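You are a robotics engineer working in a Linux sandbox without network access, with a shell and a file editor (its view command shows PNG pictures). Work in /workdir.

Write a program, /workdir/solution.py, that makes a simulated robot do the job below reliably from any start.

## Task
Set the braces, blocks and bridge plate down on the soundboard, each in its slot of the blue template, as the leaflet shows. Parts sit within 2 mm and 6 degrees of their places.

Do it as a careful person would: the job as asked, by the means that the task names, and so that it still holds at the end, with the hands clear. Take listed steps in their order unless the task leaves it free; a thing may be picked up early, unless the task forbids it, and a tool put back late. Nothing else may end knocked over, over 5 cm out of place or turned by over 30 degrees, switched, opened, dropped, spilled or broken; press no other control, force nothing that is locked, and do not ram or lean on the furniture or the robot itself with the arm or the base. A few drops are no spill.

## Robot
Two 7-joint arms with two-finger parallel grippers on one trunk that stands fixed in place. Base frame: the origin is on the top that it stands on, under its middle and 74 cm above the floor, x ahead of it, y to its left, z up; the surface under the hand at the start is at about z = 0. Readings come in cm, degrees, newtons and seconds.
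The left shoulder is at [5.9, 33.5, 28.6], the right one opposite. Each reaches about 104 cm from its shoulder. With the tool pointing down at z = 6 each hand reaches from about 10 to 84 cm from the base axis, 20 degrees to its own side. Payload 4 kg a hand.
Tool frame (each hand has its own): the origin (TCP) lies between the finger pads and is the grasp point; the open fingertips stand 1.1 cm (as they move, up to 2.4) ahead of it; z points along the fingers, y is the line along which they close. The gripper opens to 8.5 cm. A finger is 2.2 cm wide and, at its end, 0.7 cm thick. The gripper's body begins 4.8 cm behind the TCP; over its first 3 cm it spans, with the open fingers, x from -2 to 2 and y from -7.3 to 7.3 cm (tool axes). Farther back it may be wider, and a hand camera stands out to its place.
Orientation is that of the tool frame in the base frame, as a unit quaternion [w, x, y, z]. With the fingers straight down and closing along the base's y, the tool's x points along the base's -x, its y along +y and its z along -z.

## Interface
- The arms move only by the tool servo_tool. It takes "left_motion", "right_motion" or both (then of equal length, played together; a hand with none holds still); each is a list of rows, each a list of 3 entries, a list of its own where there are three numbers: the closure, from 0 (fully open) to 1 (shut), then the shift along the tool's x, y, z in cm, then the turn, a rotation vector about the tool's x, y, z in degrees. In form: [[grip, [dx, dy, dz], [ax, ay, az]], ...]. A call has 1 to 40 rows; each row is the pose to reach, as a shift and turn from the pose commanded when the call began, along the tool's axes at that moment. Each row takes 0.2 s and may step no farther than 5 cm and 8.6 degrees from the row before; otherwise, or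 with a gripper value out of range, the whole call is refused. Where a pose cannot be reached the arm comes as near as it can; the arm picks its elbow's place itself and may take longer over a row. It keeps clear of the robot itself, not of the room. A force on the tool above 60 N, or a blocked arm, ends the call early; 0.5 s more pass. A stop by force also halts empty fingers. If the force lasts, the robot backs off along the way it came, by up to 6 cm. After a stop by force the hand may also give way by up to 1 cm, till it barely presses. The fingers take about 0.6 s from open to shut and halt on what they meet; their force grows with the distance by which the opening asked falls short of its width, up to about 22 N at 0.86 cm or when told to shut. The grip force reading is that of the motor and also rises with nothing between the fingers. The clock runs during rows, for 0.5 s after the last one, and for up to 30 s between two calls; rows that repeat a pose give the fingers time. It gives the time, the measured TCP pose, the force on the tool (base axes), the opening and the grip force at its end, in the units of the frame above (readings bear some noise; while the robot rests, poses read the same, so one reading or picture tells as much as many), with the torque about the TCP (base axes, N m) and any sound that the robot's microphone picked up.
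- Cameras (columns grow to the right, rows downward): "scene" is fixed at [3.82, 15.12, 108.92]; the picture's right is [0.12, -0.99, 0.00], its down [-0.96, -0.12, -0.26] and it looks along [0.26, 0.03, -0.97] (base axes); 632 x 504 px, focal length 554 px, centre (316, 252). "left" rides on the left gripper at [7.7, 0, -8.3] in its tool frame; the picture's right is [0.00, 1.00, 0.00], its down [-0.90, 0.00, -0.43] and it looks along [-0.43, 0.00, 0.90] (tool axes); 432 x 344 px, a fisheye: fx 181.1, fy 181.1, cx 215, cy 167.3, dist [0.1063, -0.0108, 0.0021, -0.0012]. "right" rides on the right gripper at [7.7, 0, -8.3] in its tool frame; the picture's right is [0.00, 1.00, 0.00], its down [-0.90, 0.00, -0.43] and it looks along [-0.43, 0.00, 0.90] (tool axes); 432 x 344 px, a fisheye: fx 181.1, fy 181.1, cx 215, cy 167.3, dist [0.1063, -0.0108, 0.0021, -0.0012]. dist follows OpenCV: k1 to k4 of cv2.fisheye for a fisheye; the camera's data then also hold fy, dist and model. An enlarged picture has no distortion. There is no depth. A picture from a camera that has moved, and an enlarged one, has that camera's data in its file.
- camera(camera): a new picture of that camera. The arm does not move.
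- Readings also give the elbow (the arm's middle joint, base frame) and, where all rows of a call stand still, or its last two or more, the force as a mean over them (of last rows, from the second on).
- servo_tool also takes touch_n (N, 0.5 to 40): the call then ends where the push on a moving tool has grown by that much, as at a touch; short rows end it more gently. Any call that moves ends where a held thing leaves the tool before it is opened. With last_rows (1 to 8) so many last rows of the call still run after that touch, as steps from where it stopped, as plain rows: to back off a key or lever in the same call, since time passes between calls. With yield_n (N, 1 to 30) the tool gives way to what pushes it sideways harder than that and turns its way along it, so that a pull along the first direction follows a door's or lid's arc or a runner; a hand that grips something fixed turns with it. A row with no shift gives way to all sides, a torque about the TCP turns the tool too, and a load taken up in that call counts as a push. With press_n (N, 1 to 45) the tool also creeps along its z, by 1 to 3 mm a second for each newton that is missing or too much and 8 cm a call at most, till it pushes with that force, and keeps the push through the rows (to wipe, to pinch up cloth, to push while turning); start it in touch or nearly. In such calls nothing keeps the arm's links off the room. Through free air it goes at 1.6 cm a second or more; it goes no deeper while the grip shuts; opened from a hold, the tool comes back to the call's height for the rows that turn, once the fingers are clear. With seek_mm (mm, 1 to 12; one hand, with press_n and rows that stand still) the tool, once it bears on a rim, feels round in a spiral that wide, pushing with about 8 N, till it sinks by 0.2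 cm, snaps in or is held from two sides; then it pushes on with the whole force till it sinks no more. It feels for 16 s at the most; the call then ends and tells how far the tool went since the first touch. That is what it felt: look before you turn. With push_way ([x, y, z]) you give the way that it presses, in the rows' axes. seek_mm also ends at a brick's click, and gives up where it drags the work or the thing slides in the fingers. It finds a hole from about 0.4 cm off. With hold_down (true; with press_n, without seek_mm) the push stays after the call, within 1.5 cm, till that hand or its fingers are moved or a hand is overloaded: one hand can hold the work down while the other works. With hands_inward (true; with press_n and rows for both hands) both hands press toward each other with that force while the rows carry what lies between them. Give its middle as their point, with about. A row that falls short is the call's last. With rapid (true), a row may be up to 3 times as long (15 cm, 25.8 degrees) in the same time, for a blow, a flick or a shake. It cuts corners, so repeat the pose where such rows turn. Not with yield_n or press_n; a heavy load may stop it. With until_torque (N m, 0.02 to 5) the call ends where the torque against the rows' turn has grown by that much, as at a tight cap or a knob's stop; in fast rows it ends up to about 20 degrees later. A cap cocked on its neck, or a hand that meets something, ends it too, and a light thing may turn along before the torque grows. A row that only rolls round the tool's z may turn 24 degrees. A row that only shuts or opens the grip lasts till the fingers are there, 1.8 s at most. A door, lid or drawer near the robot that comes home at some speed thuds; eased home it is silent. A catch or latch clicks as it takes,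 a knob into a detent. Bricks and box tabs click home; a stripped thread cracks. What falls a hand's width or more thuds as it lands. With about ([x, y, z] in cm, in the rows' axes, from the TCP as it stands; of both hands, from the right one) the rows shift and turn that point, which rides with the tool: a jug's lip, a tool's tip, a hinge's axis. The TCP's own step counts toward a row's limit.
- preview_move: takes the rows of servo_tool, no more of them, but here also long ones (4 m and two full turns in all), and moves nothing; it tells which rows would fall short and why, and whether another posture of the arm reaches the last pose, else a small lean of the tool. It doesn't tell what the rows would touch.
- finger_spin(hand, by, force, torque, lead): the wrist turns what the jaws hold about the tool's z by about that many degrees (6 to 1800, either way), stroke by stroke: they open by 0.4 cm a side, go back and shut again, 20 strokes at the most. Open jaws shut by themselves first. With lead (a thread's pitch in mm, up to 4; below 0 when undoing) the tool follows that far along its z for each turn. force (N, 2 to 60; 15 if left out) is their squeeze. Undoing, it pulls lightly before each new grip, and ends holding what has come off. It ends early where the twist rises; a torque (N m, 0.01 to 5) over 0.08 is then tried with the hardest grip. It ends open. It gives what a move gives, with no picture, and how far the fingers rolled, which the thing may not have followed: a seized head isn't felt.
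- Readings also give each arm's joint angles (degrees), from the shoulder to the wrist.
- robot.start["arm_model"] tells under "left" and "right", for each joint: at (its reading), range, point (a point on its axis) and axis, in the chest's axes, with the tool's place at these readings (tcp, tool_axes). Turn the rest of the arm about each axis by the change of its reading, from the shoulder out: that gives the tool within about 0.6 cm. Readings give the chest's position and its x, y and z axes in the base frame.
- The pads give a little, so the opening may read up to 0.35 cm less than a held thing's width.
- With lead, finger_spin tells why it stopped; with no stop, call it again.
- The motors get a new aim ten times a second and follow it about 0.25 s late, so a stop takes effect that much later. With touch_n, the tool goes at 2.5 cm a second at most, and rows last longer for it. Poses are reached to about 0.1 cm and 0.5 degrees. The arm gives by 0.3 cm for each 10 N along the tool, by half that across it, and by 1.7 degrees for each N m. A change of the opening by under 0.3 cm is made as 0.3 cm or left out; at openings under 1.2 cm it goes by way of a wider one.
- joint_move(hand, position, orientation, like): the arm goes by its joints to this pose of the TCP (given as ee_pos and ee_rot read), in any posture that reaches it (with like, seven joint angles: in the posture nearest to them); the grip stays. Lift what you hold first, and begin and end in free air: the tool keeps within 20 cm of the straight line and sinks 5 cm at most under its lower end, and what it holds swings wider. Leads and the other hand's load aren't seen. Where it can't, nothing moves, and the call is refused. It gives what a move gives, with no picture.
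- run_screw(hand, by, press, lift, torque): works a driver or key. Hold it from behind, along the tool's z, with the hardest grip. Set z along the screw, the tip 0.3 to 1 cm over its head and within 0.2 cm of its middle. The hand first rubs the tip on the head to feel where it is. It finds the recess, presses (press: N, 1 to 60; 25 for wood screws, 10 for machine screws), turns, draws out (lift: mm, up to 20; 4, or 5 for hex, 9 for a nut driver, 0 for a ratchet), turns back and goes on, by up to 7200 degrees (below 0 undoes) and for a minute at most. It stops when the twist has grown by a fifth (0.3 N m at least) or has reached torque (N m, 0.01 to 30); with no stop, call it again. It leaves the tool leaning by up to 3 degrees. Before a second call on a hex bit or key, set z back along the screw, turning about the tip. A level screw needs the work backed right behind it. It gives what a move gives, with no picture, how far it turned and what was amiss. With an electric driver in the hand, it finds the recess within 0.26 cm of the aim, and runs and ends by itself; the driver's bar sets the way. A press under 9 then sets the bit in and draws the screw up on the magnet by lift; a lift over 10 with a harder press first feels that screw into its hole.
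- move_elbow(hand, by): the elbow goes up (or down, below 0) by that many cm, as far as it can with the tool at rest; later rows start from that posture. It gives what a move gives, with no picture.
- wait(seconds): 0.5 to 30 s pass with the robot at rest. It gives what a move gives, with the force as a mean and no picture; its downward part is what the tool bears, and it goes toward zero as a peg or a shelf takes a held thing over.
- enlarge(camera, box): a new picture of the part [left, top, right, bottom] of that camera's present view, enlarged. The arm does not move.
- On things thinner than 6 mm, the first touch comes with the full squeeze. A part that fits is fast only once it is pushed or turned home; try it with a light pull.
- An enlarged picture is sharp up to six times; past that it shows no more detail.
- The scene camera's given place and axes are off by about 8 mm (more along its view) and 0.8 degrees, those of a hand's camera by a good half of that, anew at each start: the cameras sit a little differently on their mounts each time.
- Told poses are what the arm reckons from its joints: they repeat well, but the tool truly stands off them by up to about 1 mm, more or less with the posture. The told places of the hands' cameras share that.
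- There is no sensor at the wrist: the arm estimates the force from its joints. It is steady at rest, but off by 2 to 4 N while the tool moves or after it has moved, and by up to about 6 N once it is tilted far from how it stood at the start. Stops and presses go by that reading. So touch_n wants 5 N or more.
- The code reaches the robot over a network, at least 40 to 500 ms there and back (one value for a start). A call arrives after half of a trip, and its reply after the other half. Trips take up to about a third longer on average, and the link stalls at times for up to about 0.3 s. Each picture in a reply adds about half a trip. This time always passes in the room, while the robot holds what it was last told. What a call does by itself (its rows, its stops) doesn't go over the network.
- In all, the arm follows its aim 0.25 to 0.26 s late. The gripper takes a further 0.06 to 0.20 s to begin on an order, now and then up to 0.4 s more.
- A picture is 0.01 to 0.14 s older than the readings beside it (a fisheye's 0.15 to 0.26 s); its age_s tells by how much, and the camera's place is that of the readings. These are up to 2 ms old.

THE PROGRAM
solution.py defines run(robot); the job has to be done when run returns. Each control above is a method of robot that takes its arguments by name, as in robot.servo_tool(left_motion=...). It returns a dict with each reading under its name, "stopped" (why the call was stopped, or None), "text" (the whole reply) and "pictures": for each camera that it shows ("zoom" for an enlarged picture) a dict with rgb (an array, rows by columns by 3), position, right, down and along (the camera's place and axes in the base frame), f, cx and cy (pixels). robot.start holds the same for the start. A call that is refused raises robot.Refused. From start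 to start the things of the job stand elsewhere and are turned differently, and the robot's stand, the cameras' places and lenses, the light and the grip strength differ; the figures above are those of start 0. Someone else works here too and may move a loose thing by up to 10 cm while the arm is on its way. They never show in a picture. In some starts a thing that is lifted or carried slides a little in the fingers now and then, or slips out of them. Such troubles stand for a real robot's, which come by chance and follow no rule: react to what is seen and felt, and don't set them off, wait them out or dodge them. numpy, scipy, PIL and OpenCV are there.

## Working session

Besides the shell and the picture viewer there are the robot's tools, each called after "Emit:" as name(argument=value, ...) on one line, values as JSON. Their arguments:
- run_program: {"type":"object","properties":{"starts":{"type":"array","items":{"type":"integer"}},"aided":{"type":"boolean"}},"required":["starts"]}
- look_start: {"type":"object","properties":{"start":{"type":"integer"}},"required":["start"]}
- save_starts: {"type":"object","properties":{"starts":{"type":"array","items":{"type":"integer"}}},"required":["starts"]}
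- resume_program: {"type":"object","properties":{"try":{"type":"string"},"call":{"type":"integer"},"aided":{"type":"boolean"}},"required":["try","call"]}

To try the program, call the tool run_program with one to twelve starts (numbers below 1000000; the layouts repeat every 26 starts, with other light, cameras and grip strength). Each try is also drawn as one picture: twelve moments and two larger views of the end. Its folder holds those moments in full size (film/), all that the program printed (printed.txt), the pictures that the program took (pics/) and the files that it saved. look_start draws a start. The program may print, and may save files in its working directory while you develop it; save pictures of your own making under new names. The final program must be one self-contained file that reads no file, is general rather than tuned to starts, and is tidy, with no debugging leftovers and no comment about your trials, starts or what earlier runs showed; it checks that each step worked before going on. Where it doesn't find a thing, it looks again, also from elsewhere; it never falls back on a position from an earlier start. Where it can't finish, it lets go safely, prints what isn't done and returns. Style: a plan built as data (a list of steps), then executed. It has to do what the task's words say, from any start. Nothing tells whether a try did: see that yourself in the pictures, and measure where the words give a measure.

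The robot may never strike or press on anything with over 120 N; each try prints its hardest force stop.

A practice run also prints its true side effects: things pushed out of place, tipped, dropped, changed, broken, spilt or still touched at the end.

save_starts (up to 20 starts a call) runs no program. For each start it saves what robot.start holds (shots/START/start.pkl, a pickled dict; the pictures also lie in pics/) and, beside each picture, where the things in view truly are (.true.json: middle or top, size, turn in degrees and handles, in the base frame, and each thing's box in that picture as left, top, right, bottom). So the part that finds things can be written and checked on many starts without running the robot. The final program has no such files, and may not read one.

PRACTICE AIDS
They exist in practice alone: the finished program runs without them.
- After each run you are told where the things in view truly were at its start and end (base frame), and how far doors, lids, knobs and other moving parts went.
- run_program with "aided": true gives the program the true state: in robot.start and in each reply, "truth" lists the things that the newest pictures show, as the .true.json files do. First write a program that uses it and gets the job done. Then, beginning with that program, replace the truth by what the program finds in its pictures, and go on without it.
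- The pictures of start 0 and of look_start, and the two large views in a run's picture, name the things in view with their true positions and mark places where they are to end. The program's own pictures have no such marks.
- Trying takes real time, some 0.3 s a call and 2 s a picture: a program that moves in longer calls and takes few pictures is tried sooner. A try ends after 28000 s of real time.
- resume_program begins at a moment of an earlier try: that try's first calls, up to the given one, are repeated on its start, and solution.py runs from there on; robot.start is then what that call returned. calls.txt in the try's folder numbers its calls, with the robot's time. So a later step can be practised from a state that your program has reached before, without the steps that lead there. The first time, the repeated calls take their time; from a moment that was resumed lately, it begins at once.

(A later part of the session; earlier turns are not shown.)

```bash
cd /workdir; cat src/40_vision* src/45_parts*
```

```text
# ---------------------------------------------------------------- pictures

TABLE_COLOUR = np.float32((1.27, 1, 0.75))


class Camera:
    """How a camera truly sits against its told pose, and its colour cast."""

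    def __init__(self, picture):
        self.offset = np.eye(4)
        rgb = cv2.blur(picture["rgb"], (5, 5)).reshape(-1, 3).astype(np.float32)
        red, green, blue = rgb.T
        wood = rgb[(red > 60) & (red < 245) & (red > 1.35 * blue) & (red > 1.15 * green)]
        cast = np.median(wood / wood[:, 1:2], axis=0) if len(wood) > 200 else TABLE_COLOUR
        self.gains = TABLE_COLOUR / cast


class View:
    """A hand's picture, with its colour cast taken out."""

    def __init__(self, picture, camera, tool):
        self.picture, self.camera, self.tool = picture, camera, tool
        self.told = from_axes(move(tool, LENS), [picture["right"], picture["down"], picture["along"]])
        self.rgb = cv2.GaussianBlur(picture["rgb"] * camera.gains, (0, 0), 0.6)
        self.hidden = None  # the mask of what the robot hides

    @property
    def eye(self):
        return self.told @ self.camera.offset

    def pixels(self, rays):
        """Where points in the camera's frame show."""
        lens = self.picture
        if lens.get("model") == "fisheye":
            side = np.linalg.norm(rays[..., :2], axis=-1, keepdims=True) + 1e-9
            angle = np.arctan2(side, rays[..., 2:])
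            offsets = rays[..., :2] / side * angle * np.polyval([*lens["dist"][::-1], 1], angle ** 2)
        else:
            offsets = rays[..., :2] / np.maximum(rays[..., 2:], 1e-3)
        return offsets * lens["f"] + (lens["cx"], lens["cy"])

    def project(self, points):
        return self.pixels(local(self.eye, points))

    def rays(self, pixels):
        """The directions in which an enlarged picture's pixels look."""
        offsets = (pixels - (self.picture["cx"], self.picture["cy"])) / self.picture["f"]
        return unit(offsets @ self.eye[:3, :2].T + self.eye[:3, 2])

    def on_plane(self, pixels, z):
        rays = self.rays(pixels)
        return self.eye[:3, 3] + rays * ((z - self.eye[2, 3]) / np.minimum(rays[..., 2:], -0.05))

    def grain(self, point):
        """The size of a pixel at that point."""
        return np.maximum(local(self.eye, point)[..., 2], 1) / self.picture["f"]

    def outline(self, corners):
        """The outline of a convex solid, clockwise in the picture."""
        return cv2.convexHull(self.project(corners).astype(np.float32))[:, 0]

    def cover(self, solids):
        """The mask of convex solids, each given by its corners."""
        mask = np.zeros(self.rgb.shape[:2], np.uint8)
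        for corners in solids:
            if local(self.eye, corners)[:, 2].max() > 1:
                cv2.fillConvexPoly(mask, (self.outline(corners).clip(-1e5, 1e5) * 8).astype(np.int32), 1, shift=3)
        return mask

    def behind(self, spheres):
        """The mask of what spheres hide."""
        height, width = self.rgb.shape[:2]
        rays = self.rays(np.dstack(np.meshgrid(np.arange(1.5, width, 4), np.arange(1.5, height, 4))))
        centres, radii = spheres[:, :3] - self.eye[:3, 3], spheres[:, 3] + 0.15
        grazing = (centres ** 2).sum(axis=1) - radii ** 2
        hit = (rays @ centres[grazing > 1].T > np.sqrt(grazing[grazing > 1])).any(axis=-1)
        return cv2.resize(cv2.dilate(hit.astype(np.uint8), None), (width, height), interpolation=cv2.INTER_NEAREST)

    def spared(self, mask, points):
        """Which points show outside the mask."""
        pixels = self.project(points)
        columns, rows = np.moveaxis(pixels.round().clip(0, np.subtract(mask.shape[::-1], 1)).astype(int), -1, 0)
        return self.holds(pixels) & (mask[rows, columns] == 0)

    def sees_well(self, point, slant=48):
        """Whether the camera is near enough to a point, and steeply enough over it, to measure a part there."""
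        way = self.eye[:3, 3] - point
        return np.linalg.norm(way) < min(45, way[2] / np.cos(np.radians(slant)))

    def holds(self, pixels):
        return ((pixels > 1) & (pixels < np.subtract(self.rgb.shape[1::-1], 2))).all(axis=-1)

    def colours(self, pixels):
        """The colours at a 2D array of pixels; black outside the picture."""
        return cv2.remap(self.rgb, pixels.clip(-9, 9999).astype(np.float32), None, cv2.INTER_LINEAR)


def is_blue(rgb):
    return (rgb[..., 2] > 1.08 * rgb[..., 0] + 3) & (rgb[..., 1] > rgb[..., 0])


def is_wood(rgb):
    return rgb[..., 0] > 1.25 * rgb[..., 2] + 6


def blueness(rgb):
    """About zero on all woods."""
    return rgb[..., 2] - 0.62 * rgb[..., 0]


def paleness(rgb):
    """Zero on the table, also in shade or glare; above on spruce, below on the dark woods."""
    return rgb @ np.float32((-0.47, 1, -0.54)) / (rgb.mean(axis=-1) + 10)


def floor_grid(cell, z=0.0):
    """Points on a level plane over all of the table that can be reached; x by rows, y by columns."""
    x, y = np.meshgrid(np.arange(-25, 95, cell), np.arange(-75, 110, cell), indexing="ij")
    return np.dstack([x, y, np.full_like(x, z)])


@dataclass
class Edges:
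    """Points of a model, and where across its edges a view shows them."""
    view: View
    points: np.ndarray
    pixels: np.ndarray
    normals: np.ndarray  # in cm a pixel

    def errors(self, frame, eye):
        return ((self.view.pixels(local(eye, move(frame, self.points))) - self.pixels) * self.normals).sum(axis=1)


def trace(view, frame, points, ways, reach, tone, accept):
    """Looks for edges within `reach`: the tone steps up to the right of their ways.

    accept(inner, outer) judges the colours on both sides.
    """
    if not len(points):
        return Edges(view, points, points[:, :2], points[:, :2])
    pixels, scale = view.project(move(frame, points)), 1 / view.grain(move(frame, points))
    along = unit(view.project(move(frame, points + 0.01 * ways)) - pixels)
    across = along[:, ::-1] * (-1, 1)
    steps = np.linspace(-1, 1, 33)
    spans = np.maximum(reach * scale, 3.5)
    lines = pixels[:, None] + (across * spans[:, None])[:, None] * steps[:, None]
    colours = np.mean([view.colours(lines + along[:, None] * side) for side in (-1, 0, 1)], axis=0)
    tones = tone(colours)
    rise = tones - (tones[:, :5].mean(axis=1) + tones[:, -5:].mean(axis=1))[:, None] / 2
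    last = np.minimum(32 - np.argmax(rise[:, ::-1] < 0, axis=1), 31)
    low, high = (rise[np.arange(len(rise)), last + by] for by in (0, 1))
    found = steps[last] - low / np.maximum(high - low, 1e-6) / 16
    good = (view.holds(lines).all(axis=1) & (abs(found) < 0.75)
            & accept(colours[:, :5].mean(axis=1), colours[:, -5:].mean(axis=1)))
    return Edges(view, points[good], (pixels + across * (found * spans)[:, None])[good],
                 (across / scale[:, None])[good])


def wood_on_blue(inner, outer):
    return is_blue(outer) & ((blueness(inner) < 0.3 * blueness(outer)) | (inner[..., 0] > inner[..., 2] + 10))


def grown(mask, by):
    return cv2.dilate(mask, None, iterations=by)


# ---------------------------------------------------------------- seeing the template

def spot_template(views):
    """The template's rough pose, from the pattern of blue and wood; None where no view shows it."""
    cell, half = 0.4, 56
    grid = floor_grid(cell, TEMPLATE_TOP)
    pattern = np.zeros((2 * half + 1, 2 * half + 1), np.float32)
    cells = [(curve[:, 1::-1] / cell + half).round().astype(np.int32)
             for curve in [OUTLINE * 1.1, OUTLINE, SOUNDHOLE] + [step.rim for step in PLAN]]
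    for index, polygon in enumerate(cells):
        cv2.fillPoly(pattern, [polygon], 1 if index == 1 else -2)
    pattern /= abs(pattern).sum()
    best = 0.3, None
    for view in views:
        colours = view.colours(view.project(grid))
        seen = is_blue(colours).astype(np.float32) - is_wood(colours)
        for yaw in range(0, 360, 3):
            turned = cv2.warpAffine(pattern, cv2.getRotationMatrix2D((half, half), yaw, 1), pattern.shape)
            _, score, _, (column, row) = cv2.minMaxLoc(cv2.matchTemplate(seen, turned, cv2.TM_CCORR))
            if score > best[0]:
                best = score, flat(*grid[row + half, column + half], yaw)
    return best[1]


def trace_template(view, template, reach, hidden):
    points, ways = TEMPLATE_EDGES
    free = view.spared(hidden, move(template, points))
    return trace(view, template, points[free], ways[free], reach, blueness, wood_on_blue)


def calibrate(views, template, solids):
    """Fits the camera's offset and the template's pose to views from several sides.

    Returns that pose, or None where the views do not agree.
    """
    camera = views[0].camera
    spread = np.r_[[0.4] * 3, [0.5] * 3, 2, 2, 4, ([0.04] * 3 + [0.08] * 3) * len(views)]
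    x = np.zeros(len(spread))

    def frames(x):
        return [pose(own[:3]) @ template @ flat(x[6], x[7], 0, x[8]) @ pose(turn=own[3:])
                for own in x[9:].reshape(-1, 6)]

    def errors(x):
        return np.concatenate([edges.errors(frame, edges.view.told @ pose(x[:3], x[3:6]))
                               for edges, frame in zip(traced, frames(x))])

    for reach in (1.2, 0.8, 0.5, 0.3, 0.25):
        camera.offset = pose(x[:3], x[3:6])
        traced = [trace_template(view, frame, reach, grown(view.hidden | view.cover(solids), 4))
                  for view, frame in zip(views, frames(x))]
        x = robust_fit(errors, x, spread, reach / 10)
    camera.offset = pose(x[:3], x[3:6])
    agree = np.median(abs(errors(x))) < 0.03 and min(len(edges.points) for edges in traced) > 80
    return template @ flat(x[6], x[7], 0, x[8]) if agree else None


# ---------------------------------------------------------------- seeing the loose parts

STANCES = [stance for shape in dict.fromkeys(step.shape for step in PLAN) if shape is not SLIM_BRACE
           for stance in stances_of(shape)]


class Patch:
    """Pixels of pale or of dark wood in a view, within the mask `clear` where such wood would show."""

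    def __init__(self, view, pale, mask, clear):
        self.view, self.pale, self.mask, self.clear = view, pale, mask & clear, clear

    def pixels(self):
        return np.argwhere(self.mask)[:, ::-1]

    def border(self):
        return grown(1 - self.mask, 1) & self.mask

    def rim(self):
        """The pixels of its border where it is seen to end."""
        return np.argwhere(self.border & ~grown(1 - self.clear, 2))[:, ::-1]

    def without(self, mask):
        return Patch(self.view, self.pale, self.mask, self.clear & (1 - mask))

    def pieces(self, bridging):
        """Its connected pieces; gaps of twice `bridging` pixels, and narrow strips out of sight, do not part them."""
        joined = grown(self.mask, bridging) | (grown(self.mask, 4 * bridging) & (1 - self.clear))
        labels = cv2.connectedComponents(joined)[1] * self.mask
        return [Patch(self.view, self.pale, np.uint8(labels == label), self.clear)
                for label in np.flatnonzero(np.bincount(labels.ravel()) > 40) if label]

    def at(self, part):
        """The pieces of it that overlap the part."""
        labels = cv2.connectedComponents(self.mask)[1]
        met = labels[(self.view.cover([part.corners]) & self.mask) > 0]
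        return Patch(self.view, self.pale, np.uint8(np.isin(labels, np.unique(met))), self.clear)

    def in_sight(self, part, beyond=0):
        """Which points along the part, and that far beyond its ends, could show."""
        runs = np.linspace(-1, 1, 21) * (part.stance.size[0] / 2 + beyond)
        return self.view.spared(1 - self.clear, part.middle + np.outer(runs, part.foot[:3, 0]))

    def overlap(self, part):
        """The share that the patch and the part's outline have in common."""
        model = self.view.cover([part.corners]) & self.clear
        return cv2.countNonZero(model & self.mask) / max(cv2.countNonZero(model | self.mask), 1)

    def match(self, part):
        """The overlap, less a toll on the widest gap between the outlines, which tells slender parts apart."""
        if not self.pale:
            return self.overlap(part) - 0.14
        model = self.view.cover([part.corners]) & self.clear
        gap = max(cv2.distanceTransform(1 - a, cv2.DIST_L2, 3)[b > 0].max(initial=0)
                  for a, b in ((model, self.mask), (self.mask, model)))
        return self.overlap(part) - 0.7 * max(0, gap - 1.5) * self.view.grain(part.middle)

    def slid(self, part):
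        """The part, slid and turned on the level till its outline lies on the patch's."""
        def foot(x):
            middle = part.middle * (1, 1, 0)
            return flat(*(middle + (x[0], x[1], 0)), x[2]) @ shifted(part.foot, -middle)

        def errors(x):
            polygon = self.view.outline(move(foot(x), corners))
            normals = unit(np.roll(polygon, -1, axis=0) - polygon)[:, ::-1] * (1, -1)
            return (rim @ normals.T - (polygon * normals).sum(axis=1)).max(axis=1)

        rim, corners, x = self.rim[::len(self.rim) // 300 + 1], local(part.foot, part.corners), np.zeros(3)
        for scale in (4, 2, 1, 1):
            x = robust_fit(errors, x, (2, 2, 20), scale, rounds=2)
        return replace(part, foot=foot(x))

    def fitted(self, part, rested):
        """The part where it explains the patch, resting on what lies under it there."""
        for _ in range(2):
            part = self.slid(part)
            resting, sight = rested(part), self.view.eye[:3, 3] - part.middle
            rise = resting.middle[2] - part.middle[2]
            if abs(rise) < 0.05:
                return resting
            part = replace(resting, foot=shifted(resting.foot, sight * (1, 1, 0) * rise / sight[2]))
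        return self.slid(part)

    def guesses(self, stance):
        """The two likeliest ways in which a shape in that stance could make the patch."""
        spots = self.view.on_plane(self.pixels[::3], stance.size[2] / 2 + 0.4)[:, :2]
        axes = np.linalg.eigh(np.cov(spots.T))[1]
        runs = spots @ axes
        middle = axes @ (runs.min(axis=0) + runs.max(axis=0)) / 2
        length = stance.size.max()
        if not 0.7 * length < np.ptp(runs[:, 1]) < 1.15 * length + (1 if self.pale else 3):
            return []
        turns = (0, 180) if length > 6 or self.pale else range(0, 180, 15)
        parts = [Part(stance, flat(*middle, 0.4, heading(axes[:, 1]) + turn)) for turn in turns]
        return sorted(parts, key=self.overlap)[-2:]

    def recognised(self, rested):
        """The part that explains the patch; or None. Its ends must show, and a fallen one must show from above."""
        def merit(part):
            shown = self.in_sight(part, beyond=0.7 if self.pale else 0)
            sighted = shown[0] and shown[-1] and shown.mean() > 0.6
            return self.match(part) - 0.05 * (not part.stance.standing) if sighted else 0

        if len(self.rim) < max(12, 0 if self.pale else 0.85 * self.border.sum()):
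            return None
        parts = [self.fitted(guess, rested) for stance in STANCES if stance.shape.pale == self.pale
                 for guess in self.guesses(stance)]
        best = max(parts, key=merit, default=None)
        if best and merit(best) > 0.68 and (best.stance.standing or self.view.sees_well(best.middle, slant=28)):
            return best
        return None


def woods(view, template):
    """All the pale and all the dark wood that a view shows, apart from the table's and the board's own."""
    hidden, pixels = view.hidden, np.dstack(np.meshgrid(*map(np.arange, view.rgb.shape[1::-1])))
    top, low = (local(template, view.on_plane(pixels, z)) for z in (TEMPLATE_TOP, BOARD_TOP))
    blue = on_blue(top)
    spruce = grown(np.uint8((on_soundboard(top) | on_soundboard(low)) & ~blue), 2)
    board = grown(view.cover([move(template @ BOARD[0][0], cuboid(*BOARD[0][1]))]), 2) > 0
    tone = cv2.GaussianBlur(paleness(view.rgb), (0, 0), 0.5)
    plain = is_wood(view.rgb) & (hidden == 0) & (spruce == 0)
    table_tone, board_tone = (np.median(np.r_[tone[zone & plain & (abs(tone - usual) < 0.025)], [usual] * 3000])
                              for zone, usual in ((~board, 0), (board, 0.032)))
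    limit = np.where(blue, 0.01, np.where(board, board_tone + 0.019, table_tone + 0.027))
    woody = view.rgb[..., 0] > 1.1 * view.rgb[..., 2] + 1
    pale, dark = (cv2.morphologyEx(cv2.medianBlur(np.uint8(mask & woody), 3), cv2.MORPH_CLOSE, None)
                  for mask in (tone > limit, tone < table_tone - 0.028))
    return Patch(view, True, pale, 1 - (hidden | spruce)), Patch(view, False, dark, 1 - hidden)


def notch_evidence(view, part):
    """How much more of the table than of spruce shows where the part should have its notch."""
    _, width, height = part.shape.size
    near = np.sign(local(part.frame, view.eye[:3, 3])[1]) * width / 2
    y, z = (near, 0.3) if part.shape.notch_z < height / 2 else (-near, 1.25)
    runs = np.linspace(-0.5, 0.5, 11)[:, None] + np.linspace(-0.2, 0.2, 5)
    tones = [paleness(view.colours(view.project(move(part.frame, np.dstack(
        [x + runs, np.full_like(runs, y), np.full_like(runs, z)])))).mean(axis=1)).min() for x in (NOTCH_X, -NOTCH_X)]
    return tones[1] - tones[0]


# ---------------------------------------------------------------- seeing a part over the template

def silhouette(view, frame, corners, spacing=0.12):
    """Points of a convex solid on its outline in the view, and the outline's directions there."""
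    order = cv2.convexHull(view.project(move(frame, corners)).astype(np.float32), returnPoints=False)[:, 0]
    return along_sides(corners[order[::-1]], spacing, 0.1)


def fit_template(view, template, solids):
    """The template's pose as this view shows it; or None."""
    x, hidden = np.zeros(4), grown(view.hidden | view.cover(solids), 5)
    for reach in (0.4, 0.25):
        edges = trace_template(view, template @ flat(*x), reach, hidden)
        if len(edges.points) < 30:
            return None
        x = robust_fit(lambda x: edges.errors(template @ flat(*x), view.eye), x, (0.3, 0.3, 0.05, 0.4), 0.03)
    return template @ flat(*x)


def fit_held(view, frame, shape):
    """The pose of a part that the fingers hold by its sides, as it shows against the blue; or None."""
    def slipped(x):
        return frame @ pose(x[:3], (0, x[3], x[4]))

    def errors(x):
        return edges.errors(slipped(x), view.eye)

    x = np.zeros(5)
    for reach in (0.6, 0.35, 0.2):
        edges = trace(view, slipped(x), *silhouette(view, slipped(x), shape.corners), reach, blueness, wood_on_blue)
        if len(edges.points) < 4:
            return None
        x = robust_fit(errors, x, (0.5, 0.05, 0.02, 0.5, 0.5), reach / 7)
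    if abs(x[3]) < 1.5:
        x = robust_fit(errors, x, (0.5, 0.05, 0.02, 0.02, 0.5), reach / 7)
    return slipped(x) if np.median(abs(errors(x))) < 0.04 else None


def shows_seated(view, template, step, others):
    """Whether a view from the side shows the part's upper outline where it belongs; None if it cannot tell."""
    seat, corners = template @ step.seat, step.shape.corners
    points, ways = silhouette(view, seat, np.vstack([local(step.seat, step.rim), corners[4:]]))
    eye, spots = local(template, view.eye[:3, 3]), move(step.seat, points)
    behind = eye + (spots - eye) * (eye[2] / (eye[2] - spots[:, 2:]))
    beyond = behind + 0.45 * unit((behind - eye) * (1, 1, 0))
    chosen = ((points[:, 2] > SLOT_DEPTH + 0.05) & on_blue(behind) & on_blue(beyond)
              & view.spared(grown(view.hidden | view.cover(others), 6), move(seat, points)))
    if chosen.sum() < 8:
        return None
    edges = trace(view, seat, points[chosen], ways[chosen], 0.25, blueness, wood_on_blue)
    return (abs(edges.errors(seat, view.eye)) < 0.09 + 0.5 * view.grain(seat[:3, 3])).sum() > 0.65 * chosen.sum()
```

```bash
cd /workdir; cat src/50_room* src/60_hand*
```

```text
# ---------------------------------------------------------------- what stands in the way

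LEAFLET_LEAN = 0.45  # cm backward for each cm of height
TRAVEL_FLOOR = 5.5   # over the tallest part
HOVER_FLOOR = TRAVEL_FLOOR + 1.5
TABLE_GRID = floor_grid(1.0)
JOINT_SWEEP = np.array((1, 1, 0.8, 0.8, 0.5, 0.5, 0.2))  # how much each joint moves the arm about


class Walls:
    """The walls and the leaflet, taken to stand where the wood of the table is seen to end."""

    def __init__(self, views, template):
        grid = floor_grid(0.5)
        seen = np.any([is_wood(view.colours(view.project(grid))) for view in views], axis=0)
        _, labels = cv2.connectedComponents(cv2.morphologyEx(seen.astype(np.uint8), cv2.MORPH_OPEN, None))
        by_board = np.linalg.norm(grid - template[:3, 3], axis=2) < 18
        table = labels == np.argmax(np.bincount(labels[by_board], minlength=2)[1:]) + 1
        askew = wrap(heading(template[:2, 0]), 90)
        self.sides = [self.side(grid[table], flat(0, 0, 0, askew + way)) for way in (0, 90, -90)]
        ends = np.where(table, grid[..., 0], -99).max(axis=0)
        ends = cv2.morphologyEx(ends[None], cv2.MORPH_CLOSE, np.ones((1, 5)))[0]
        inside = (ends > template[0, 3] + 10) & (grid[0, :, 1] < self.sides[1][1] - 6)
        self.leaflet = np.c_[ends, grid[0, :, 1]][inside][::2]

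    @staticmethod
    def side(points, frame):
        """The line along the frame's x that the wood reaches over 12 cm at least: normal and offset."""
        ahead, aside, _ = local(frame, points).T
        strips = np.round(aside)
        return frame[:3, 0], sorted(ahead[strips == strip].max() for strip in np.unique(strips))[-12]

    def gaps(self, spheres):
        x, y, z, radius = spheres.T
        gaps = np.min([offset - spheres[:, :3] @ normal for normal, offset in self.sides], axis=0) - radius
        near = x + radius + 3 > self.leaflet[:, 0].min() + LEAFLET_LEAN * z
        ahead = self.leaflet[:, 0] + (LEAFLET_LEAN * z - x)[near, None]
        apart = np.hypot(np.maximum(ahead, 0) / np.hypot(1, LEAFLET_LEAN), self.leaflet[:, 1] - y[near, None])
        gaps[near] = np.minimum(gaps[near], apart.min(axis=1) - radius[near])
        return gaps


def gaps_to_box(spheres, foot, size):
    """How far each sphere is from a box, given by the middle of its underside."""
    beyond = abs(local(foot, spheres[:, :3]) - (0, 0, size[2] / 2)) - np.divide(size, 2)
    return np.linalg.norm(np.maximum(beyond, 0), axis=1) + np.minimum(beyond.max(axis=1), 0) - spheres[:, 3]


def gaps_to_spheres(spheres, others):
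    return (cdist(spheres[:, :3], others[:, :3]) - others[:, 3]).min(axis=1) - spheres[:, 3]


class Room:
    """All that is known to stand about. Its gaps are what is left over a safety margin."""

    def __init__(self, hands, template, walls):
        self.hands, self.template, self.walls = hands, template, walls
        self.fixed = np.vstack([CAMERA_POST] + [hand.chain.column for hand in hands])
        self.loose, self.seated = [], {}
        self.rests = None  # the plate's rest, in a list, once the plate has been seen
        self.bare = np.zeros(TABLE_GRID.shape[:2], bool)

    @property
    def parts(self):
        return self.loose + list(self.seated.values())

    def other(self, hand):
        return self.hands[hand is self.hands[0]]

    def boxes(self, skip=None):
        return ([(part.foot, part.stance.size) for part in self.parts if part is not skip]
                + [(foot, REST_SIZE) for foot in self.rests or []])

    def rested(self, part):
        """The part, let down onto whatever is under it."""
        level = flat(*part.foot[:2, 3], 0, heading(part.foot[:2, 0]))
        if part.shape is PLATE and self.rests is None:
            return replace(part, foot=raised(level, REST_SIZE[2]))
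        runs = np.linspace(-1, 1, 41) * (part.stance.size[0] / 2 - 0.3)
        points = move(level, np.outer(runs, (1, 0, 0)))
        spots = local(self.template, points)
        tops = np.where(on_soundboard(spots), TEMPLATE_TOP, BOARD_TOP * on_board(spots))
        for foot, size in self.boxes():
            under = (abs(local(foot, points)[:, :2]) < np.divide(size[:2], 2)).all(axis=1)
            tops[under] = np.maximum(tops[under], foot[2, 3] + size[2])
        slopes = np.linspace(-0.5, 0.5, 201)
        lifts = (tops - np.outer(slopes, runs)).max(axis=1)
        best = np.argmin(lifts + 0.01 * abs(slopes))
        return replace(part, foot=raised(level, lifts[best]) @ pose(turn=(0, -heading((1, slopes[best])), 0)))

    def gap_to_furniture(self, spheres):
        return min(self.walls.gaps(spheres).min() - 0.8, gaps_to_spheres(spheres, self.fixed).min() - 0.5)

    def gap_to_parts(self, point):
        return min((gaps_to_box(np.r_[point, 0][None], *box)[0] for box in self.boxes()), default=np.inf)

    def gap_to_boxes(self, spheres, skip=None):
        boxes = self.boxes(skip) + [(self.template @ foot, size) for foot, size in BOARD]
        return min(gaps_to_box(spheres, *box).min() for box in boxes)

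    def gap_to_things(self, spheres, skip=None):
        """To the parts, the board and the table."""
        low = spheres[spheres[:, 2] - spheres[:, 3] < 9]
        return min(self.gap_to_boxes(low, skip), lowest(low)) - 0.08 if len(low) else 3.0

    def without(self, *parts):
        room = copy.copy(self)
        room.loose = [other for other in self.loose if other not in parts]
        return room

    def bare_spots(self):
        return TABLE_GRID[::3, ::3][self.bare[::3, ::3]]

    def is_bare(self, spheres):
        """Whether the table has been seen bare all round under the spheres."""
        rows, columns = (spheres[:, :2] - TABLE_GRID[0, 0, :2]).round().astype(int).T
        inner = cv2.erode(self.bare.astype(np.uint8), None, iterations=2, borderValue=0)
        return inner[rows.clip(0, len(inner) - 1), columns.clip(0, inner.shape[1] - 1)].all()

    def gap_in_travel(self, hand, postures, riding, other_at=PARKING):
        spheres = hand.chain.body(postures, riding).reshape(-1, 4)
        other = self.other(hand).chain.body(other_at, HAND_ROUGHLY)[0]
        return min(self.gap_to_furniture(spheres), lowest(spheres) - TRAVEL_FLOOR,
                   gaps_to_spheres(spheres, other).min() - 2)

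    def route(self, hand, start, goal, *setting):
        """The postures by which the arm gets from `start` to `goal` in straight joint moves; or None.

        Where the straight move is not free, two random trees grow toward each other.
        """
        needed = min(1.0, self.gap_in_travel(hand, [start, goal], *setting)) - 0.25

        def free(a, b):
            postures = np.linspace(a, b, int(abs(a - b).max() / 2.5) + 2)[::-1]
            if hand.refused and cdist(postures[:-1], hand.refused).min() < 6:
                return False
            return all(self.gap_in_travel(hand, postures[first::4], *setting) > needed for first in (0, 2, 1, 3)
                       if first < len(postures))

        def grow(ways, aim):
            """Adds steps toward `aim` to a tree. Returns the way there, if it gets there."""
            way = ways[np.argmin(np.linalg.norm(([way[-1] for way in ways] - aim) * JOINT_SWEEP, axis=1))]
            for stop in np.linspace(way[-1], aim, int(np.linalg.norm((way[-1] - aim) * JOINT_SWEEP) / 12) + 2)[1:]:
                if not free(way[-1], stop):
                    return None
                way = way + [stop]
                ways.append(way)
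            return way

        if free(start, goal):
            return [goal]
        if not free(goal, goal):
            return None
        trees, chance = ([[start]], [[goal]]), np.random.default_rng(0)
        for attempt in range(1500):
            own, other = trees[attempt % 2], trees[1 - attempt % 2]
            near = chance.choice([own[chance.integers(len(own))][-1], start + chance.random() * (goal - start)])
            count = len(own)
            grow(own, np.clip(near + chance.normal(0, min(10 + attempt / 5, 35), 7), *hand.chain.handy_range))
            joined = grow(other, own[-1][-1]) if len(own) > count else None
            if joined:
                way = (own[-1] + joined[-2::-1])[::-1 if attempt % 2 else 1]
                stops, index = [], 0
                while index < len(way) - 1:
                    index = next(ahead for ahead in range(len(way) - 1, index, -1)
                                 if ahead == index + 1 or free(way[index], way[ahead]))
                    stops.append(way[index])
                return stops
        return None


# ---------------------------------------------------------------- driving a hand

class Trouble(Exception):
    """Something did not go as it should; the step may be tried again, after a look at the place `near`."""

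    def __init__(self, why, near=None):
        super().__init__(why)
        self.near = near


class Slip(Trouble):
    """A part has left the fingers."""


class Hand:
    """An arm with its gripper and camera, and the latest readings of it."""

    def __init__(self, robot, name):
        start = robot.start
        self.robot, self.name = robot, name
        self.chain = Chain(start["arm_model"][name], from_axes(start["chest position"], start["chest axes"]))
        self.camera = Camera(start["pictures"][name])
        self.asked, self.refused = FULL_OPENING, []  # the opening asked for, and postures that the arm refused
        self.load, self.held, self.span = None, None, 0  # the part in the hand, its pose there and its width
        self.read(start)
        self.aim = self.tool
        self.overview = View(start["pictures"][name], self.camera, self.tool)

    def read(self, reply):
        axes = Rotation.from_quat(np.roll(reply[f"{self.name}_ee_rot"], -1)).as_matrix().T
        self.tool = from_axes(reply[f"{self.name}_ee_pos"], axes)
        self.angles = np.array(reply[f"{self.name}_joint angles"], float)
        self.opening = reply[f"{self.name}_gripper_width"]
        self.force = np.array(reply[f"{self.name}_force"], float)
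        self.stopped = reply["stopped"]
        if self.stopped:
            self.aim = self.tool
        if self.load is not None and self.opening < self.span - 0.35:
            dropped, self.load = self.load, None
            raise Slip(f"the {dropped.shape.name} slipped out of the fingers", near=self.tool[:3, 3])

    @property
    def riding(self):
        """Spheres of the gripper and its load, in the tool frame."""
        if self.load is None:
            return hand_shape(round(self.opening, 1))
        return loaded_hand(self.opening, self.load.shape, self.held)

    def play(self, poses, **options):
        """Goes through the poses, a row each. Returns whether the call ran to its end."""
        steps = [inv(self.aim) @ goal for goal in poses]
        rows = [[1 - self.asked / FULL_OPENING, step[:3, 3].tolist(), turn_of(step).tolist()] for step in steps]
        reply = self.robot.servo_tool(**{f"{self.name}_motion": rows}, **options)
        self.aim = poses[-1]
        self.read(reply)
        return not self.stopped

    def slide(self, goal, stride=1.5, **options):
        """Goes straight to `goal`, by `stride` cm a row at most."""
        distance, angle = gap_between(self.aim, goal)
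        count = min(40, int(max(distance / stride, angle / 4)) + 1)
        return self.play([between(self.aim, goal, (row + 1) / count) for row in range(count)], **options)

    def set_opening(self, opening):
        self.asked = min(opening, FULL_OPENING)
        self.play([self.aim])

    def grip(self, width):
        """Closes gently on something that wide. Returns whether the fingers found it."""
        for opening in (width + 0.3, width - 0.2, 0):
            self.set_opening(opening)
        self.span = self.opening
        return abs(self.opening - width) < 0.14

    def release(self, opening):
        self.load = None
        self.set_opening(opening)

    def swing(self, angles, goal, leg=50):
        """Goes by the joints to the pose `goal` in the posture `angles`. Returns whether the arm took the way.

        The legs are short enough to be straight; where the arm refuses one, it is offered shorter ones.
        """
        count = int(abs((angles - self.angles) * (1, 1, 1, 1, 1, 1, 0.4)).max() / leg) + 1
        for share, like in enumerate(np.linspace(self.angles, angles, count + 1)[1:], 1):
            aim = goal if share == count else self.chain.forward(like)[0]
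            try:
                reply = self.robot.joint_move(
                    hand=self.name, position=aim[:3, 3].tolist(), like=like.tolist(),
                    orientation=np.roll(Rotation.from_matrix(aim[:3, :3]).as_quat(), 1).tolist())
            except self.robot.Refused:
                if leg > 15:
                    return self.swing(angles, goal, 15)
                self.refused.append(like)
                return False
            self.aim = aim
            self.read(reply)
            if self.stopped:
                raise Trouble(f"the {self.name} arm was stopped: {self.stopped}")
        return True

    def over(self, goal):
        """Goes level till the tool stands over `goal`."""
        self.slide(raised(goal, self.aim[2, 3] - goal[2, 3]))

    def settle(self, goal):
        """Goes to `goal` and makes up for what the arm then falls short."""
        self.slide(goal)
        for _ in range(3):
            distance, angle = gap_between(self.tool, goal)
            if distance < 0.025 and angle < 0.1:
                break
            self.play([self.aim @ inv(self.tool) @ goal])
            self.aim = goal

    def rise(self):
        """Goes straight up to the height of travel."""
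        lacking = HOVER_FLOOR - lowest(placed(self.tool, self.riding))
        if lacking > 1:
            self.slide(raised(self.aim, lacking))

    def look_round(self):
        """Takes a new whole picture from higher up."""
        self.slide(raised(self.aim, 5))
        self.read(self.robot.wait(seconds=0.5))
        self.overview = View(self.robot.camera(camera=self.name)["pictures"][self.name], self.camera, self.tool)

    def pixels(self, tool, points):
        """Where points show in the whole picture, with the tool at that pose."""
        return self.overview.project(move(self.overview.tool, local(tool, points)))

    def look(self, points):
        """Comes to rest and takes an enlarged picture of the points, as far as the camera sees them."""
        self.read(self.robot.wait(seconds=0.5))
        pixels, size = self.pixels(self.tool, points), self.overview.rgb.shape[1::-1]
        low, high = np.clip([pixels.min(axis=0), pixels.max(axis=0)], (95, 0), (size[0] - 95, 235))
        side = max(*(high - low), 72)
        corner = np.clip((low + high - side) / 2, 0, np.subtract(size, side))
        reply = self.robot.enlarge(camera=self.name, box=np.r_[corner, corner + side].astype(int).tolist())
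        return View(reply["pictures"]["zoom"], self.camera, self.tool)
```

```bash
cd /workdir; cat src/70_grasp* src/80_worker*
```

```text
# ---------------------------------------------------------------- choosing a grasp

SWIVELS = (0, 30, -30, 60, -60, 90, -90)
PITCHES = (0, 12, -12, 22, -22, 32, 42, 52, 62, 68)
ROLLS = (0, 12, -12, 22, -22, 30, -30)
PLAYS = ((1.4, 0.3), (1.0, 0.15), (0.7, 0))  # how much wider than a part the fingers open, with that gap outside


def tool_turn(yaw, pitch=0, roll=0):
    """Fingers down, the camera on the side facing away from `yaw`; with pitch above 0 it is on top."""
    return flat(0, 0, 0, yaw) @ POINTING_DOWN @ pose(turn=(0, pitch, 0)) @ pose(turn=(roll, 0, 0))


@dataclass(eq=False)
class Grasp:
    tool: np.ndarray     # in the part's frame, as the fingers close
    holding: np.ndarray  # the same once it is lifted: slanting pads tip the part till it lies flat on them
    width: float
    cost: float = 0
    exact: bool = False  # by the sides and without tipping it: good enough to go straight to the slot


def finger_pose(turn, width, height, shift):
    """The tool's pose that has the fingertips at that height, closing along y at x = shift."""
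    tip = tip_reach(width)
    tips = move(turn, [(x * PAD_WIDTH / 2, y * width / 2, tip) for x in (-1, 1) for y in (-1, 1)])
    bearing = move(turn, (-np.clip(2 * turn[2, 0], -0.7, 0.7), 0, tip))
    return shifted(turn, (shift - bearing[0], -bearing[1], height - tips[:, 2].min()))


@functools.cache
def grasps_of(stance):
    """The ways to take a part in that stance, the plainest first."""
    shape, (length, width, height) = stance.shape, stance.size
    farthest = np.abs(shape.corners[-4:, 0]).min() - (0.4 if shape.pale else 1.2)
    shifts = [0] + [way * shift for shift in ((0.5,) if length < 5.5 else (1.5, 3, 5, 7.5)) if shift <= farthest
                    for way in (1, -1)]
    tip_height = shape.tip_height if stance.standing else max(0.12, height / 2 - 0.7)
    ways = [(0, width, tip_height, shift, abs(shift) / 2) for shift in shifts]
    if length < FULL_OPENING - 2:
        ends = stance.frame[1, 3] - 0.3 * np.sign(stance.frame[1, 3]) if shape.pale else 0
        ways += [(90, length, 0.12 if shape.pale else tip_height, ends + shift, 3 + abs(shift))
                 for shift in ((0, 0.65, -0.65) if stance.standing else (0,))]
    grasps = []
    for (across, span, low, shift, cost), yaw, pitch, roll in itertools.product(ways, (0, 180), PITCHES, ROLLS):
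        if roll and (across or not stance.standing):
            continue
        tool, holding = (inv(stance.frame) @ flat(0, 0, 0, across)
                         @ finger_pose(tool_turn(yaw, pitch, slant), span, tips, shift)
                         for slant, tips in ((roll, low - span / 2 * np.sin(np.radians(abs(roll)))), (0, low)))
        cost += abs(pitch) / (10 if pitch > 0 else 6) + abs(roll) / 3
        grasps.append(Grasp(tool, holding, span, cost, stance.standing and not (across or roll)))
    return sorted(grasps, key=lambda grasp: grasp.cost)


@dataclass
class Reach:
    """How a hand gets down to a part: from `hover`, in the posture `angles`, with that opening."""
    part: Part
    tool: np.ndarray
    hover: np.ndarray
    angles: np.ndarray
    opening: float


def plan_reach(room, hand, part, holding, width, drop=0):
    """How the hand can take or leave the part where it is given, if need be `drop` higher; or None."""
    tool = part.frame @ holding
    tool = raised(tool, np.clip(0.1 - lowest(placed(tool, hand_shape(round(width, 1)))), 0, drop))
    for play, gap in PLAYS:
        fingers = hand_shape(round(width + play + 2 * gap, 1))
        spheres = placed(tool, fingers)
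        if room.gap_to_things(spheres, skip=part) > 0 and room.gap_to_furniture(spheres) > 0:
            break
    else:
        return None
    hover = raised(tool, HOVER_FLOOR - lowest(placed(tool, loaded_hand(width + play, part.shape, inv(holding)))))
    for swivel in SWIVELS:
        low = hand.chain.posture(tool, swivel)
        high = None if low is None else hand.chain.follow(hover, low)
        if high is not None and hand.chain.slack(high) > 2:
            body = hand.chain.body([low, (low + high) / 2, high], fingers).reshape(-1, 4)
            if room.gap_to_furniture(body) > 0:
                return Reach(part, tool, hover, high, width + play)
    return None


@dataclass
class Transfer:
    """A part's way from where it is to another place."""
    hand: Hand
    grasp: Grasp
    pick: Reach
    put: Reach
    to_slot: bool

    def is_free(self, room):
        riding = loaded_hand(self.grasp.width, self.pick.part.shape, inv(self.grasp.holding))
        return room.route(self.hand, self.pick.angles, self.put.angles, riding) is not None


def offers(hands, grasps):
    """Pairs of hand and grasp in tiers of equal merit, the best first."""
    pairs = sorted(((grasp.cost + 2.5 * rank, hand, grasp) for rank, hand in enumerate(hands) for grasp in grasps),
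                   key=lambda pair: pair[0])
    return [[pair[1:] for pair in tier] for _, tier in itertools.groupby(pairs, key=lambda pair: pair[0])]


def is_ready(part):
    """Whether a part stands level on the table, or the plate on its rest, so that its height is known."""
    heights = (0, REST_SIZE[2]) if part.shape is PLATE else (0,)
    return part.stance.standing and part.foot[2, 2] > 0.9999 and np.isclose(part.foot[2, 3], heights).any()


def seatings(room, hands, part, seat):
    """Yields, in tiers of equal merit, each hand and grasp that can put the part into the seat, and how."""
    seat = raised(seat, max(0, SLOT_DEPTH + 0.1 - part.shape.tip_height))  # as deep as the fingertips let it
    ends = [Part(standing(part.shape), seat @ turn) for turn in (pose(), HALF_TURN)[:1 + part.shape.reversible]]
    for tier in offers(hands, [grasp for grasp in grasps_of(standing(part.shape)) if grasp.exact]):
        yield [(hand, grasp, put) for (hand, grasp), end in itertools.product(tier, ends)
               if (put := plan_reach(room.without(part), hand, end, grasp.holding, grasp.width))]


def plan_setting(room, hands, part, seat):
    """Yields the transfers that take the part straight to its seat, the best first."""
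    for tier in seatings(room, hands, part, seat) if is_ready(part) else []:
        transfers = [Transfer(hand, grasp, pick, put, True) for hand, grasp, put in tier
                     if (pick := plan_reach(room, hand, part, grasp.tool, grasp.width))]
        yield from sorted(transfers, key=lambda way: abs(way.pick.angles - way.put.angles).max()
                          + abs(way.pick.angles - way.hand.angles).max() / 2)


def free_places(room, size, near):
    """Yields poses on bare table at which a thing of that size would stand clear, the roomy and near ones first."""
    spots, end = room.bare_spots(), (size[0] / 2, 0, 0)
    spots = spots[np.argsort(np.linalg.norm(spots - near, axis=1))][:250]
    for (gap, furniture_gap), spot, yaw in itertools.product(((2.4, 6), (1.0, 4)), spots, range(0, 360, 30)):
        spheres = placed(flat(*spot, yaw), beads(end, np.negative(end), gap + size[1] / 2, 1.0))
        if room.is_bare(spheres) and room.gap_to_boxes(spheres) > 0 and room.gap_to_furniture(spheres) > furniture_gap:
            yield flat(*spot, yaw)


def plan_puts(room, hand, part, holding, width, places):
    """Yields the ways to leave a held part at one of the places: standing if the grasp allows, else as it lay."""
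    for stance in dict.fromkeys((standing(part.shape), part.stance)):
        if (stance.frame @ holding)[2, 2] < -0.3:
            ends = (replace(part, stance=stance, foot=place) for place in places)
            yield from filter(None, (plan_reach(room, hand, end, holding, width, drop=1.1) for end in ends))


def plan_moves(room, hands, part, places):
    """Yields the transfers that stand the part at one of the places."""
    places = list(itertools.islice(places, 60))
    picks = ((hand, grasp, pick) for hand, grasp in itertools.chain(*offers(hands, grasps_of(part.stance)))
             if grasp.holding[2, 2] < -0.3 and (pick := plan_reach(room, hand, part, grasp.tool, grasp.width)))
    for hand, grasp, pick in itertools.islice(picks, 40):
        put = next(plan_puts(room.without(part), hand, part, grasp.holding, grasp.width, places), None)
        if put and put.part.stance.standing:
            yield Transfer(hand, grasp, pick, put, False)


def plan_staging(room, hands, part, seat):
    """Yields the transfers that stand the part at a free place from which it can go to the seat."""
    def leads_on(place):
        return any(plan_reach(others, hand, Part(standing(part.shape), place), grasp.tool, grasp.width)
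                   for hand, grasp, _ in onward)

    others = room.without(part)
    onward = list(itertools.islice(itertools.chain.from_iterable(seatings(room, hands, part, seat)), 6))
    places = free_places(others, part.shape.size, (part.middle + seat[:3, 3]) / 2)
    return plan_moves(room, hands, part, filter(leads_on, places)) if onward else []


def gap_of(part, other):
    """How far the other part is from the middle of this one."""
    return gaps_to_box(np.r_[part.middle, 0][None], other.foot, other.stance.size)[0]


def plan_clearing(room, hands, other, part):
    """Yields the transfers that take the other part well away from this one."""
    places = free_places(room.without(other), other.shape.size, other.middle)
    return plan_moves(room, hands, other, (place for place in places
                                           if gap_of(part, Part(standing(other.shape), place)) > 10))


# ---------------------------------------------------------------- moving about and looking

def around(points, radius):
    """The corners of a level square round each point."""
    return (np.reshape(points, (-1, 1, 3)) + rectangle(2 * radius, 2 * radius, 0)).reshape(-1, 3)


def side_offsets(part, sides):
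    """Where a camera may stand, from the part, to see it from those sides."""
    return [part.foot[:3, :3] @ (x, side * y, z) for x, y, z in ((0, 17, 19), (9, 17, 20), (-9, 17, 20), (0, 15, 26))
            for side in sides]


class Worker:
    """Moves the arms through the room and keeps what is known of it up to date."""

    def __init__(self, robot):
        self.hands = [Hand(robot, name) for name in ("left", "right")]
        template = self.find_template(robot)
        self.room = Room(self.hands, template, Walls([hand.overview for hand in self.hands], template))
        self.able = []       # the hands whose cameras are calibrated
        self.hints = []      # places where something showed that could not be made out
        self.suspect = None  # where a part was lost

    def find_template(self, robot):
        """The template's rough pose, from the hands' cameras or else from the fixed one."""
        for _ in range(3):
            template = spot_template([hand.overview for hand in self.hands])
            if template is None:
                picture = robot.camera(camera="scene")["pictures"]["scene"]
                template = spot_template([View(picture, Camera(picture), pose(picture["position"] - LENS))])
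            if template is not None:
                return template
            for hand in self.hands:
                hand.look_round()
        raise Trouble("the template is not to be seen")

    def travel(self, hand, angles, goal=None):
        """Takes the arm to a posture, with the other one out of the way. Returns whether there was a free way."""
        other = self.room.other(hand)
        if angles is not PARKING:
            self.park(other)
        goal = hand.chain.forward(angles)[0] if goal is None else goal
        for _ in range(4):
            stops = self.room.route(hand, hand.angles, angles, hand.riding, other.angles)
            if stops is None:
                break
            if all(hand.swing(stop, goal if stop is angles else hand.chain.forward(stop)[0]) for stop in stops):
                return True
        return False

    def park(self, hand):
        if abs(hand.angles - PARKING).max() > 15 and not self.travel(hand, PARKING):
            raise Trouble(f"the {hand.name} arm has no free way to its rest")

    def look(self, hand, points):
        view = hand.look(points)
        other = self.room.other(hand)
        view.hidden = view.behind(np.vstack([
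            self.room.fixed, hand.chain.body(hand.angles, hand_shape(round(hand.opening, 1)))[0],
            other.chain.body(other.angles, HAND_ROUGHLY)[0]]))
        view.hidden[[0, -1]] = view.hidden[:, [0, -1]] = 1
        return view

    def viewpoints(self, hand, target, eyes, yaws):
        """Yields postures that put the camera at one of the eyes, with the target in plain sight."""
        for pitch, swivel, eye in itertools.product((0, 20, -20, 40), SWIVELS[:3], eyes):
            if gaps_to_spheres(beads(eye, target + 2 * unit(eye - target), 0, 1), self.room.fixed).min() < 0:
                continue
            goals = [pose(eye) @ tool_turn(yaw, pitch) @ pose(-LENS) for yaw in yaws]
            askew = [np.linalg.norm((hand.pixels(goal, target) - (215, 110)) / (110, 65)) for goal in goals]
            postures = [hand.chain.posture(goal, swivel) for goal, off in zip(goals, askew) if off < 1]
            postures = [angles for angles in postures
                        if angles is not None and self.room.gap_in_travel(hand, angles, hand.riding) > 0.5]
            if postures:
                yield min(postures, key=lambda angles: abs(angles - hand.angles).max())

    def face(self, target, offsets, hands=None, yaws=range(0, 360, 30)):
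        """Takes a camera to one of the offsets from the target, the earlier the better. Returns its hand, or None."""
        for hand in hands or self.hands_for(target):
            for angles in itertools.islice(self.viewpoints(hand, target, [target + way for way in offsets], yaws), 3):
                if self.travel(hand, angles):
                    return hand
        return None

    def hands_for(self, point):
        """The hands with a calibrated camera, the handier for that place first."""
        return sorted(self.able, key=lambda hand: np.linalg.norm(point - hand.chain.shoulder)
                      + 25 * (abs(hand.angles - PARKING).max() < 15))

    def calibrate(self, hand, turned):
        """Finds how the hand's camera sits, from views of the template that are turned against each other."""
        room, views = self.room, []
        inward = heading(hand.chain.shoulder - room.template[:3, 3])
        offsets = [(0, 0, 26)] + [move(flat(0, 0, 0, inward + way), (9, 0, 25)) for way in (180, 0, 90, -90)]
        for turn, x, y in ((-135, -6, 0), (-45, 5, 3), (45, -6, 0), (135, 5, -3)):
            target = move(room.template, (x, y, 0))
            if self.face(target, offsets, [hand], [inward + turned + turn + by for by in (0, 20, -20)]):
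                views.append(self.look(hand, around(target, 20)))
        template = calibrate(views, room.template, [part.corners for part in room.parts]) if len(views) > 1 else None
        if template is not None:
            self.able.append(hand)
            room.template, room.walls = template, Walls([each.overview for each in self.hands], template)
            for view in views:
                self.note(view)

    def review(self, wood, part):
        """Checks a known part against the wood that a view shows. Returns whether the view casts doubt on it."""
        room, view = self.room, wood.view
        others = room.without(part)
        wood = wood.without(grown(view.cover([other.corners for other in others.parts]), 2))
        expected = cv2.countNonZero(view.cover([part.corners]) & wood.clear)
        if not view.sees_well(part.middle) or expected < 150 or wood.in_sight(part).mean() < 0.4:
            return False
        patch = wood.at(part)
        if len(patch.pixels) < 0.2 * expected or len(patch.rim) < 12:
            room.loose.remove(part)
            return False
        fitted = patch.fitted(part, others.rested)
        if patch.match(fitted) < 0.5:
            return True
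        part.foot = fitted.foot
        return False

    def discover(self, patch, doubted):
        """Adds the part that a patch shows, in place of the doubted ones that it overlaps."""
        room = self.room
        part = patch.recognised(room.without(*doubted).rested)
        if part:
            room.loose = [old for old in room.loose if old not in doubted or not patch.overlap(old)] + [part]
            if part.shape is PLATE and room.rests is None:
                room.rests = [raised(part.foot, -REST_SIZE[2])]
        return part

    def note(self, view):
        """Brings the list of loose parts up to date with a view. Returns the parts that it casts doubt on."""
        room = self.room
        pale, dark = woods(view, room.template)
        doubted = [part for part in list(room.loose) if self.review(pale if part.shape.pale else dark, part)]
        for wood, bridging in itertools.product((dark, pale), (3, 1)):
            known = grown(view.cover([part.corners for part in room.parts if part not in doubted]), 2)
            rests = view.cover([move(foot, cuboid(*np.add(REST_SIZE, 0.8))) for foot in room.rests or []])
            for patch in wood.without(known).pieces(bridging):
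                spot = view.on_plane(patch.pixels.mean(axis=0), 1)
                if (room.walls.gaps(np.r_[spot, 0][None])[0] > 0.6 and rests[patch.mask > 0].mean() < 0.85
                        and not (view.sees_well(spot) and self.discover(patch, doubted))
                        and bridging == 1 and 0.8 < len(patch.pixels) * view.grain(spot) ** 2 < 80):
                    self.hints.append(spot)
        colours = view.colours(view.project(TABLE_GRID))
        table = is_wood(colours) & (abs(paleness(colours)) < 0.02) | ~view.spared(known, TABLE_GRID)
        room.bare |= table & view.spared(view.hidden, TABLE_GRID) & ~on_board(local(room.template, TABLE_GRID))
        return [part for part in doubted if part in room.loose]

    def missing(self):
        """The lengths of the parts that are still to be set and have not been seen."""
        return (Counter(step.shape.size[0] for step in PLAN if step not in self.room.seated)
                - Counter(part.shape.size[0] for part in self.room.loose))

    def examine(self, spot, earlier_eyes):
        """Looks at a place from a new side, if possible with nothing fixed in front of it or behind it."""
        def crowding(offset):
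            sight = np.linspace(np.r_[spot + offset, 0], np.r_[spot + (0, 0, 1), 5], 25)
            return -min(0, gaps_to_spheres(sight, self.room.fixed).min())

        offsets = [(0, 0, 30)] + [move(flat(0, 0, 0, way), (aside, 0, 27))
                                  for aside in (11, 19) for way in range(0, 360, 45)]
        offsets = [offset for offset in offsets if all(np.linalg.norm(spot + offset - eye) > 10 for eye in earlier_eyes)]
        hand = self.face(spot, sorted(offsets, key=crowding)[:7])
        if hand:
            self.note(self.look(hand, around(spot, 18)))
            earlier_eyes.append(move(hand.tool, LENS))

    def search(self, found):
        """Looks at what has not been made out, and twice over the table, till found() holds or all is seen."""
        room, near, visits, eyes = self.room, self.suspect, [], []
        grid = [move(room.template, (x, y, -TEMPLATE_TOP)) for x in range(-45, 28, 18) for y in range(-27, 28, 18)]
        grid = [spot for spot in grid if room.walls.gaps(np.r_[spot, 0][None])[0] > 0] * 2
        self.hints += [] if near is None else [near * (1, 1, 0) + (0, 0, 1)]
        while not found():
            middle = np.mean([part.middle for part in room.loose] or [room.template[:3, 3]], axis=0)
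            spots = [(spot, 0) for spot in self.hints if room.gap_to_parts(spot) > 1] + [(spot, 14) for spot in grid]
            repeats = [sum(np.linalg.norm(spot - visit) < 5 for visit in visits) for spot, _ in spots]
            costs = [toll + 25 * count + np.linalg.norm(spot - (middle if near is None else near)) if count < 2
                     else np.inf for (spot, toll), count in zip(spots, repeats)]
            if min(costs) == np.inf:
                return False
            spot = spots[np.argmin(costs)][0]
            self.examine(spot, eyes if repeats[np.argmin(costs)] else [])
            visits.append(spot)
            eyes += [move(hand.tool, LENS) for hand in self.hands]
        self.hints, self.suspect = [], None
        return True

    def confirm(self, view, part):
        """Measures a part anew, as far as the view shows it."""
        before = part.foot
        doubted = self.note(view)
        distance, angle = gap_between(before, part.foot)
        if part in doubted:
            raise self.lost(part, f"the {part.shape.name} does not look as it did")
        if part not in self.room.loose or distance > 1.5 or angle > 20:
            raise Trouble(f"the {part.shape.name} is not where it was", near=part.middle)

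    def lost(self, part, why):
        """Forgets where a part is, so that it is looked for anew. Returns the trouble."""
        self.room.loose.remove(part)
        return Trouble(why, near=part.middle)

    def find_notch(self, part):
        """Looks at a cross brace from the side to learn which of the two it is and which way it faces."""
        marks = move(part.frame, [(-NOTCH_X, 0, 0.9), (NOTCH_X, 0, 0.9)])
        offsets = [offset for offset in side_offsets(part, (1, -1)) if self.room.gap_to_boxes(
            np.vstack([beads(mark, part.middle + offset, 0.3, 0.3) for mark in marks]), skip=part) > 0]
        while hand := self.face(part.middle, offsets):
            view = self.look(hand, around(part.corners[:4], 2))
            self.confirm(view, part)
            options = [Part(standing(shape), part.foot @ turn, True)
                       for shape in (WIDE_BRACE, SLIM_BRACE) for turn in (pose(), HALF_TURN)]
            options.sort(key=lambda option: notch_evidence(view, option))
            best, second = (notch_evidence(view, option) for option in options[:-3:-1])
            if best > max(0.025, 1.5 * second):
                self.room.loose[self.room.loose.index(part)] = options[-1]
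                return
            offsets = [offset for offset in offsets if np.linalg.norm(part.middle + offset - view.eye[:3, 3]) > 4]
        raise Trouble("the notch of a cross brace does not show")
```

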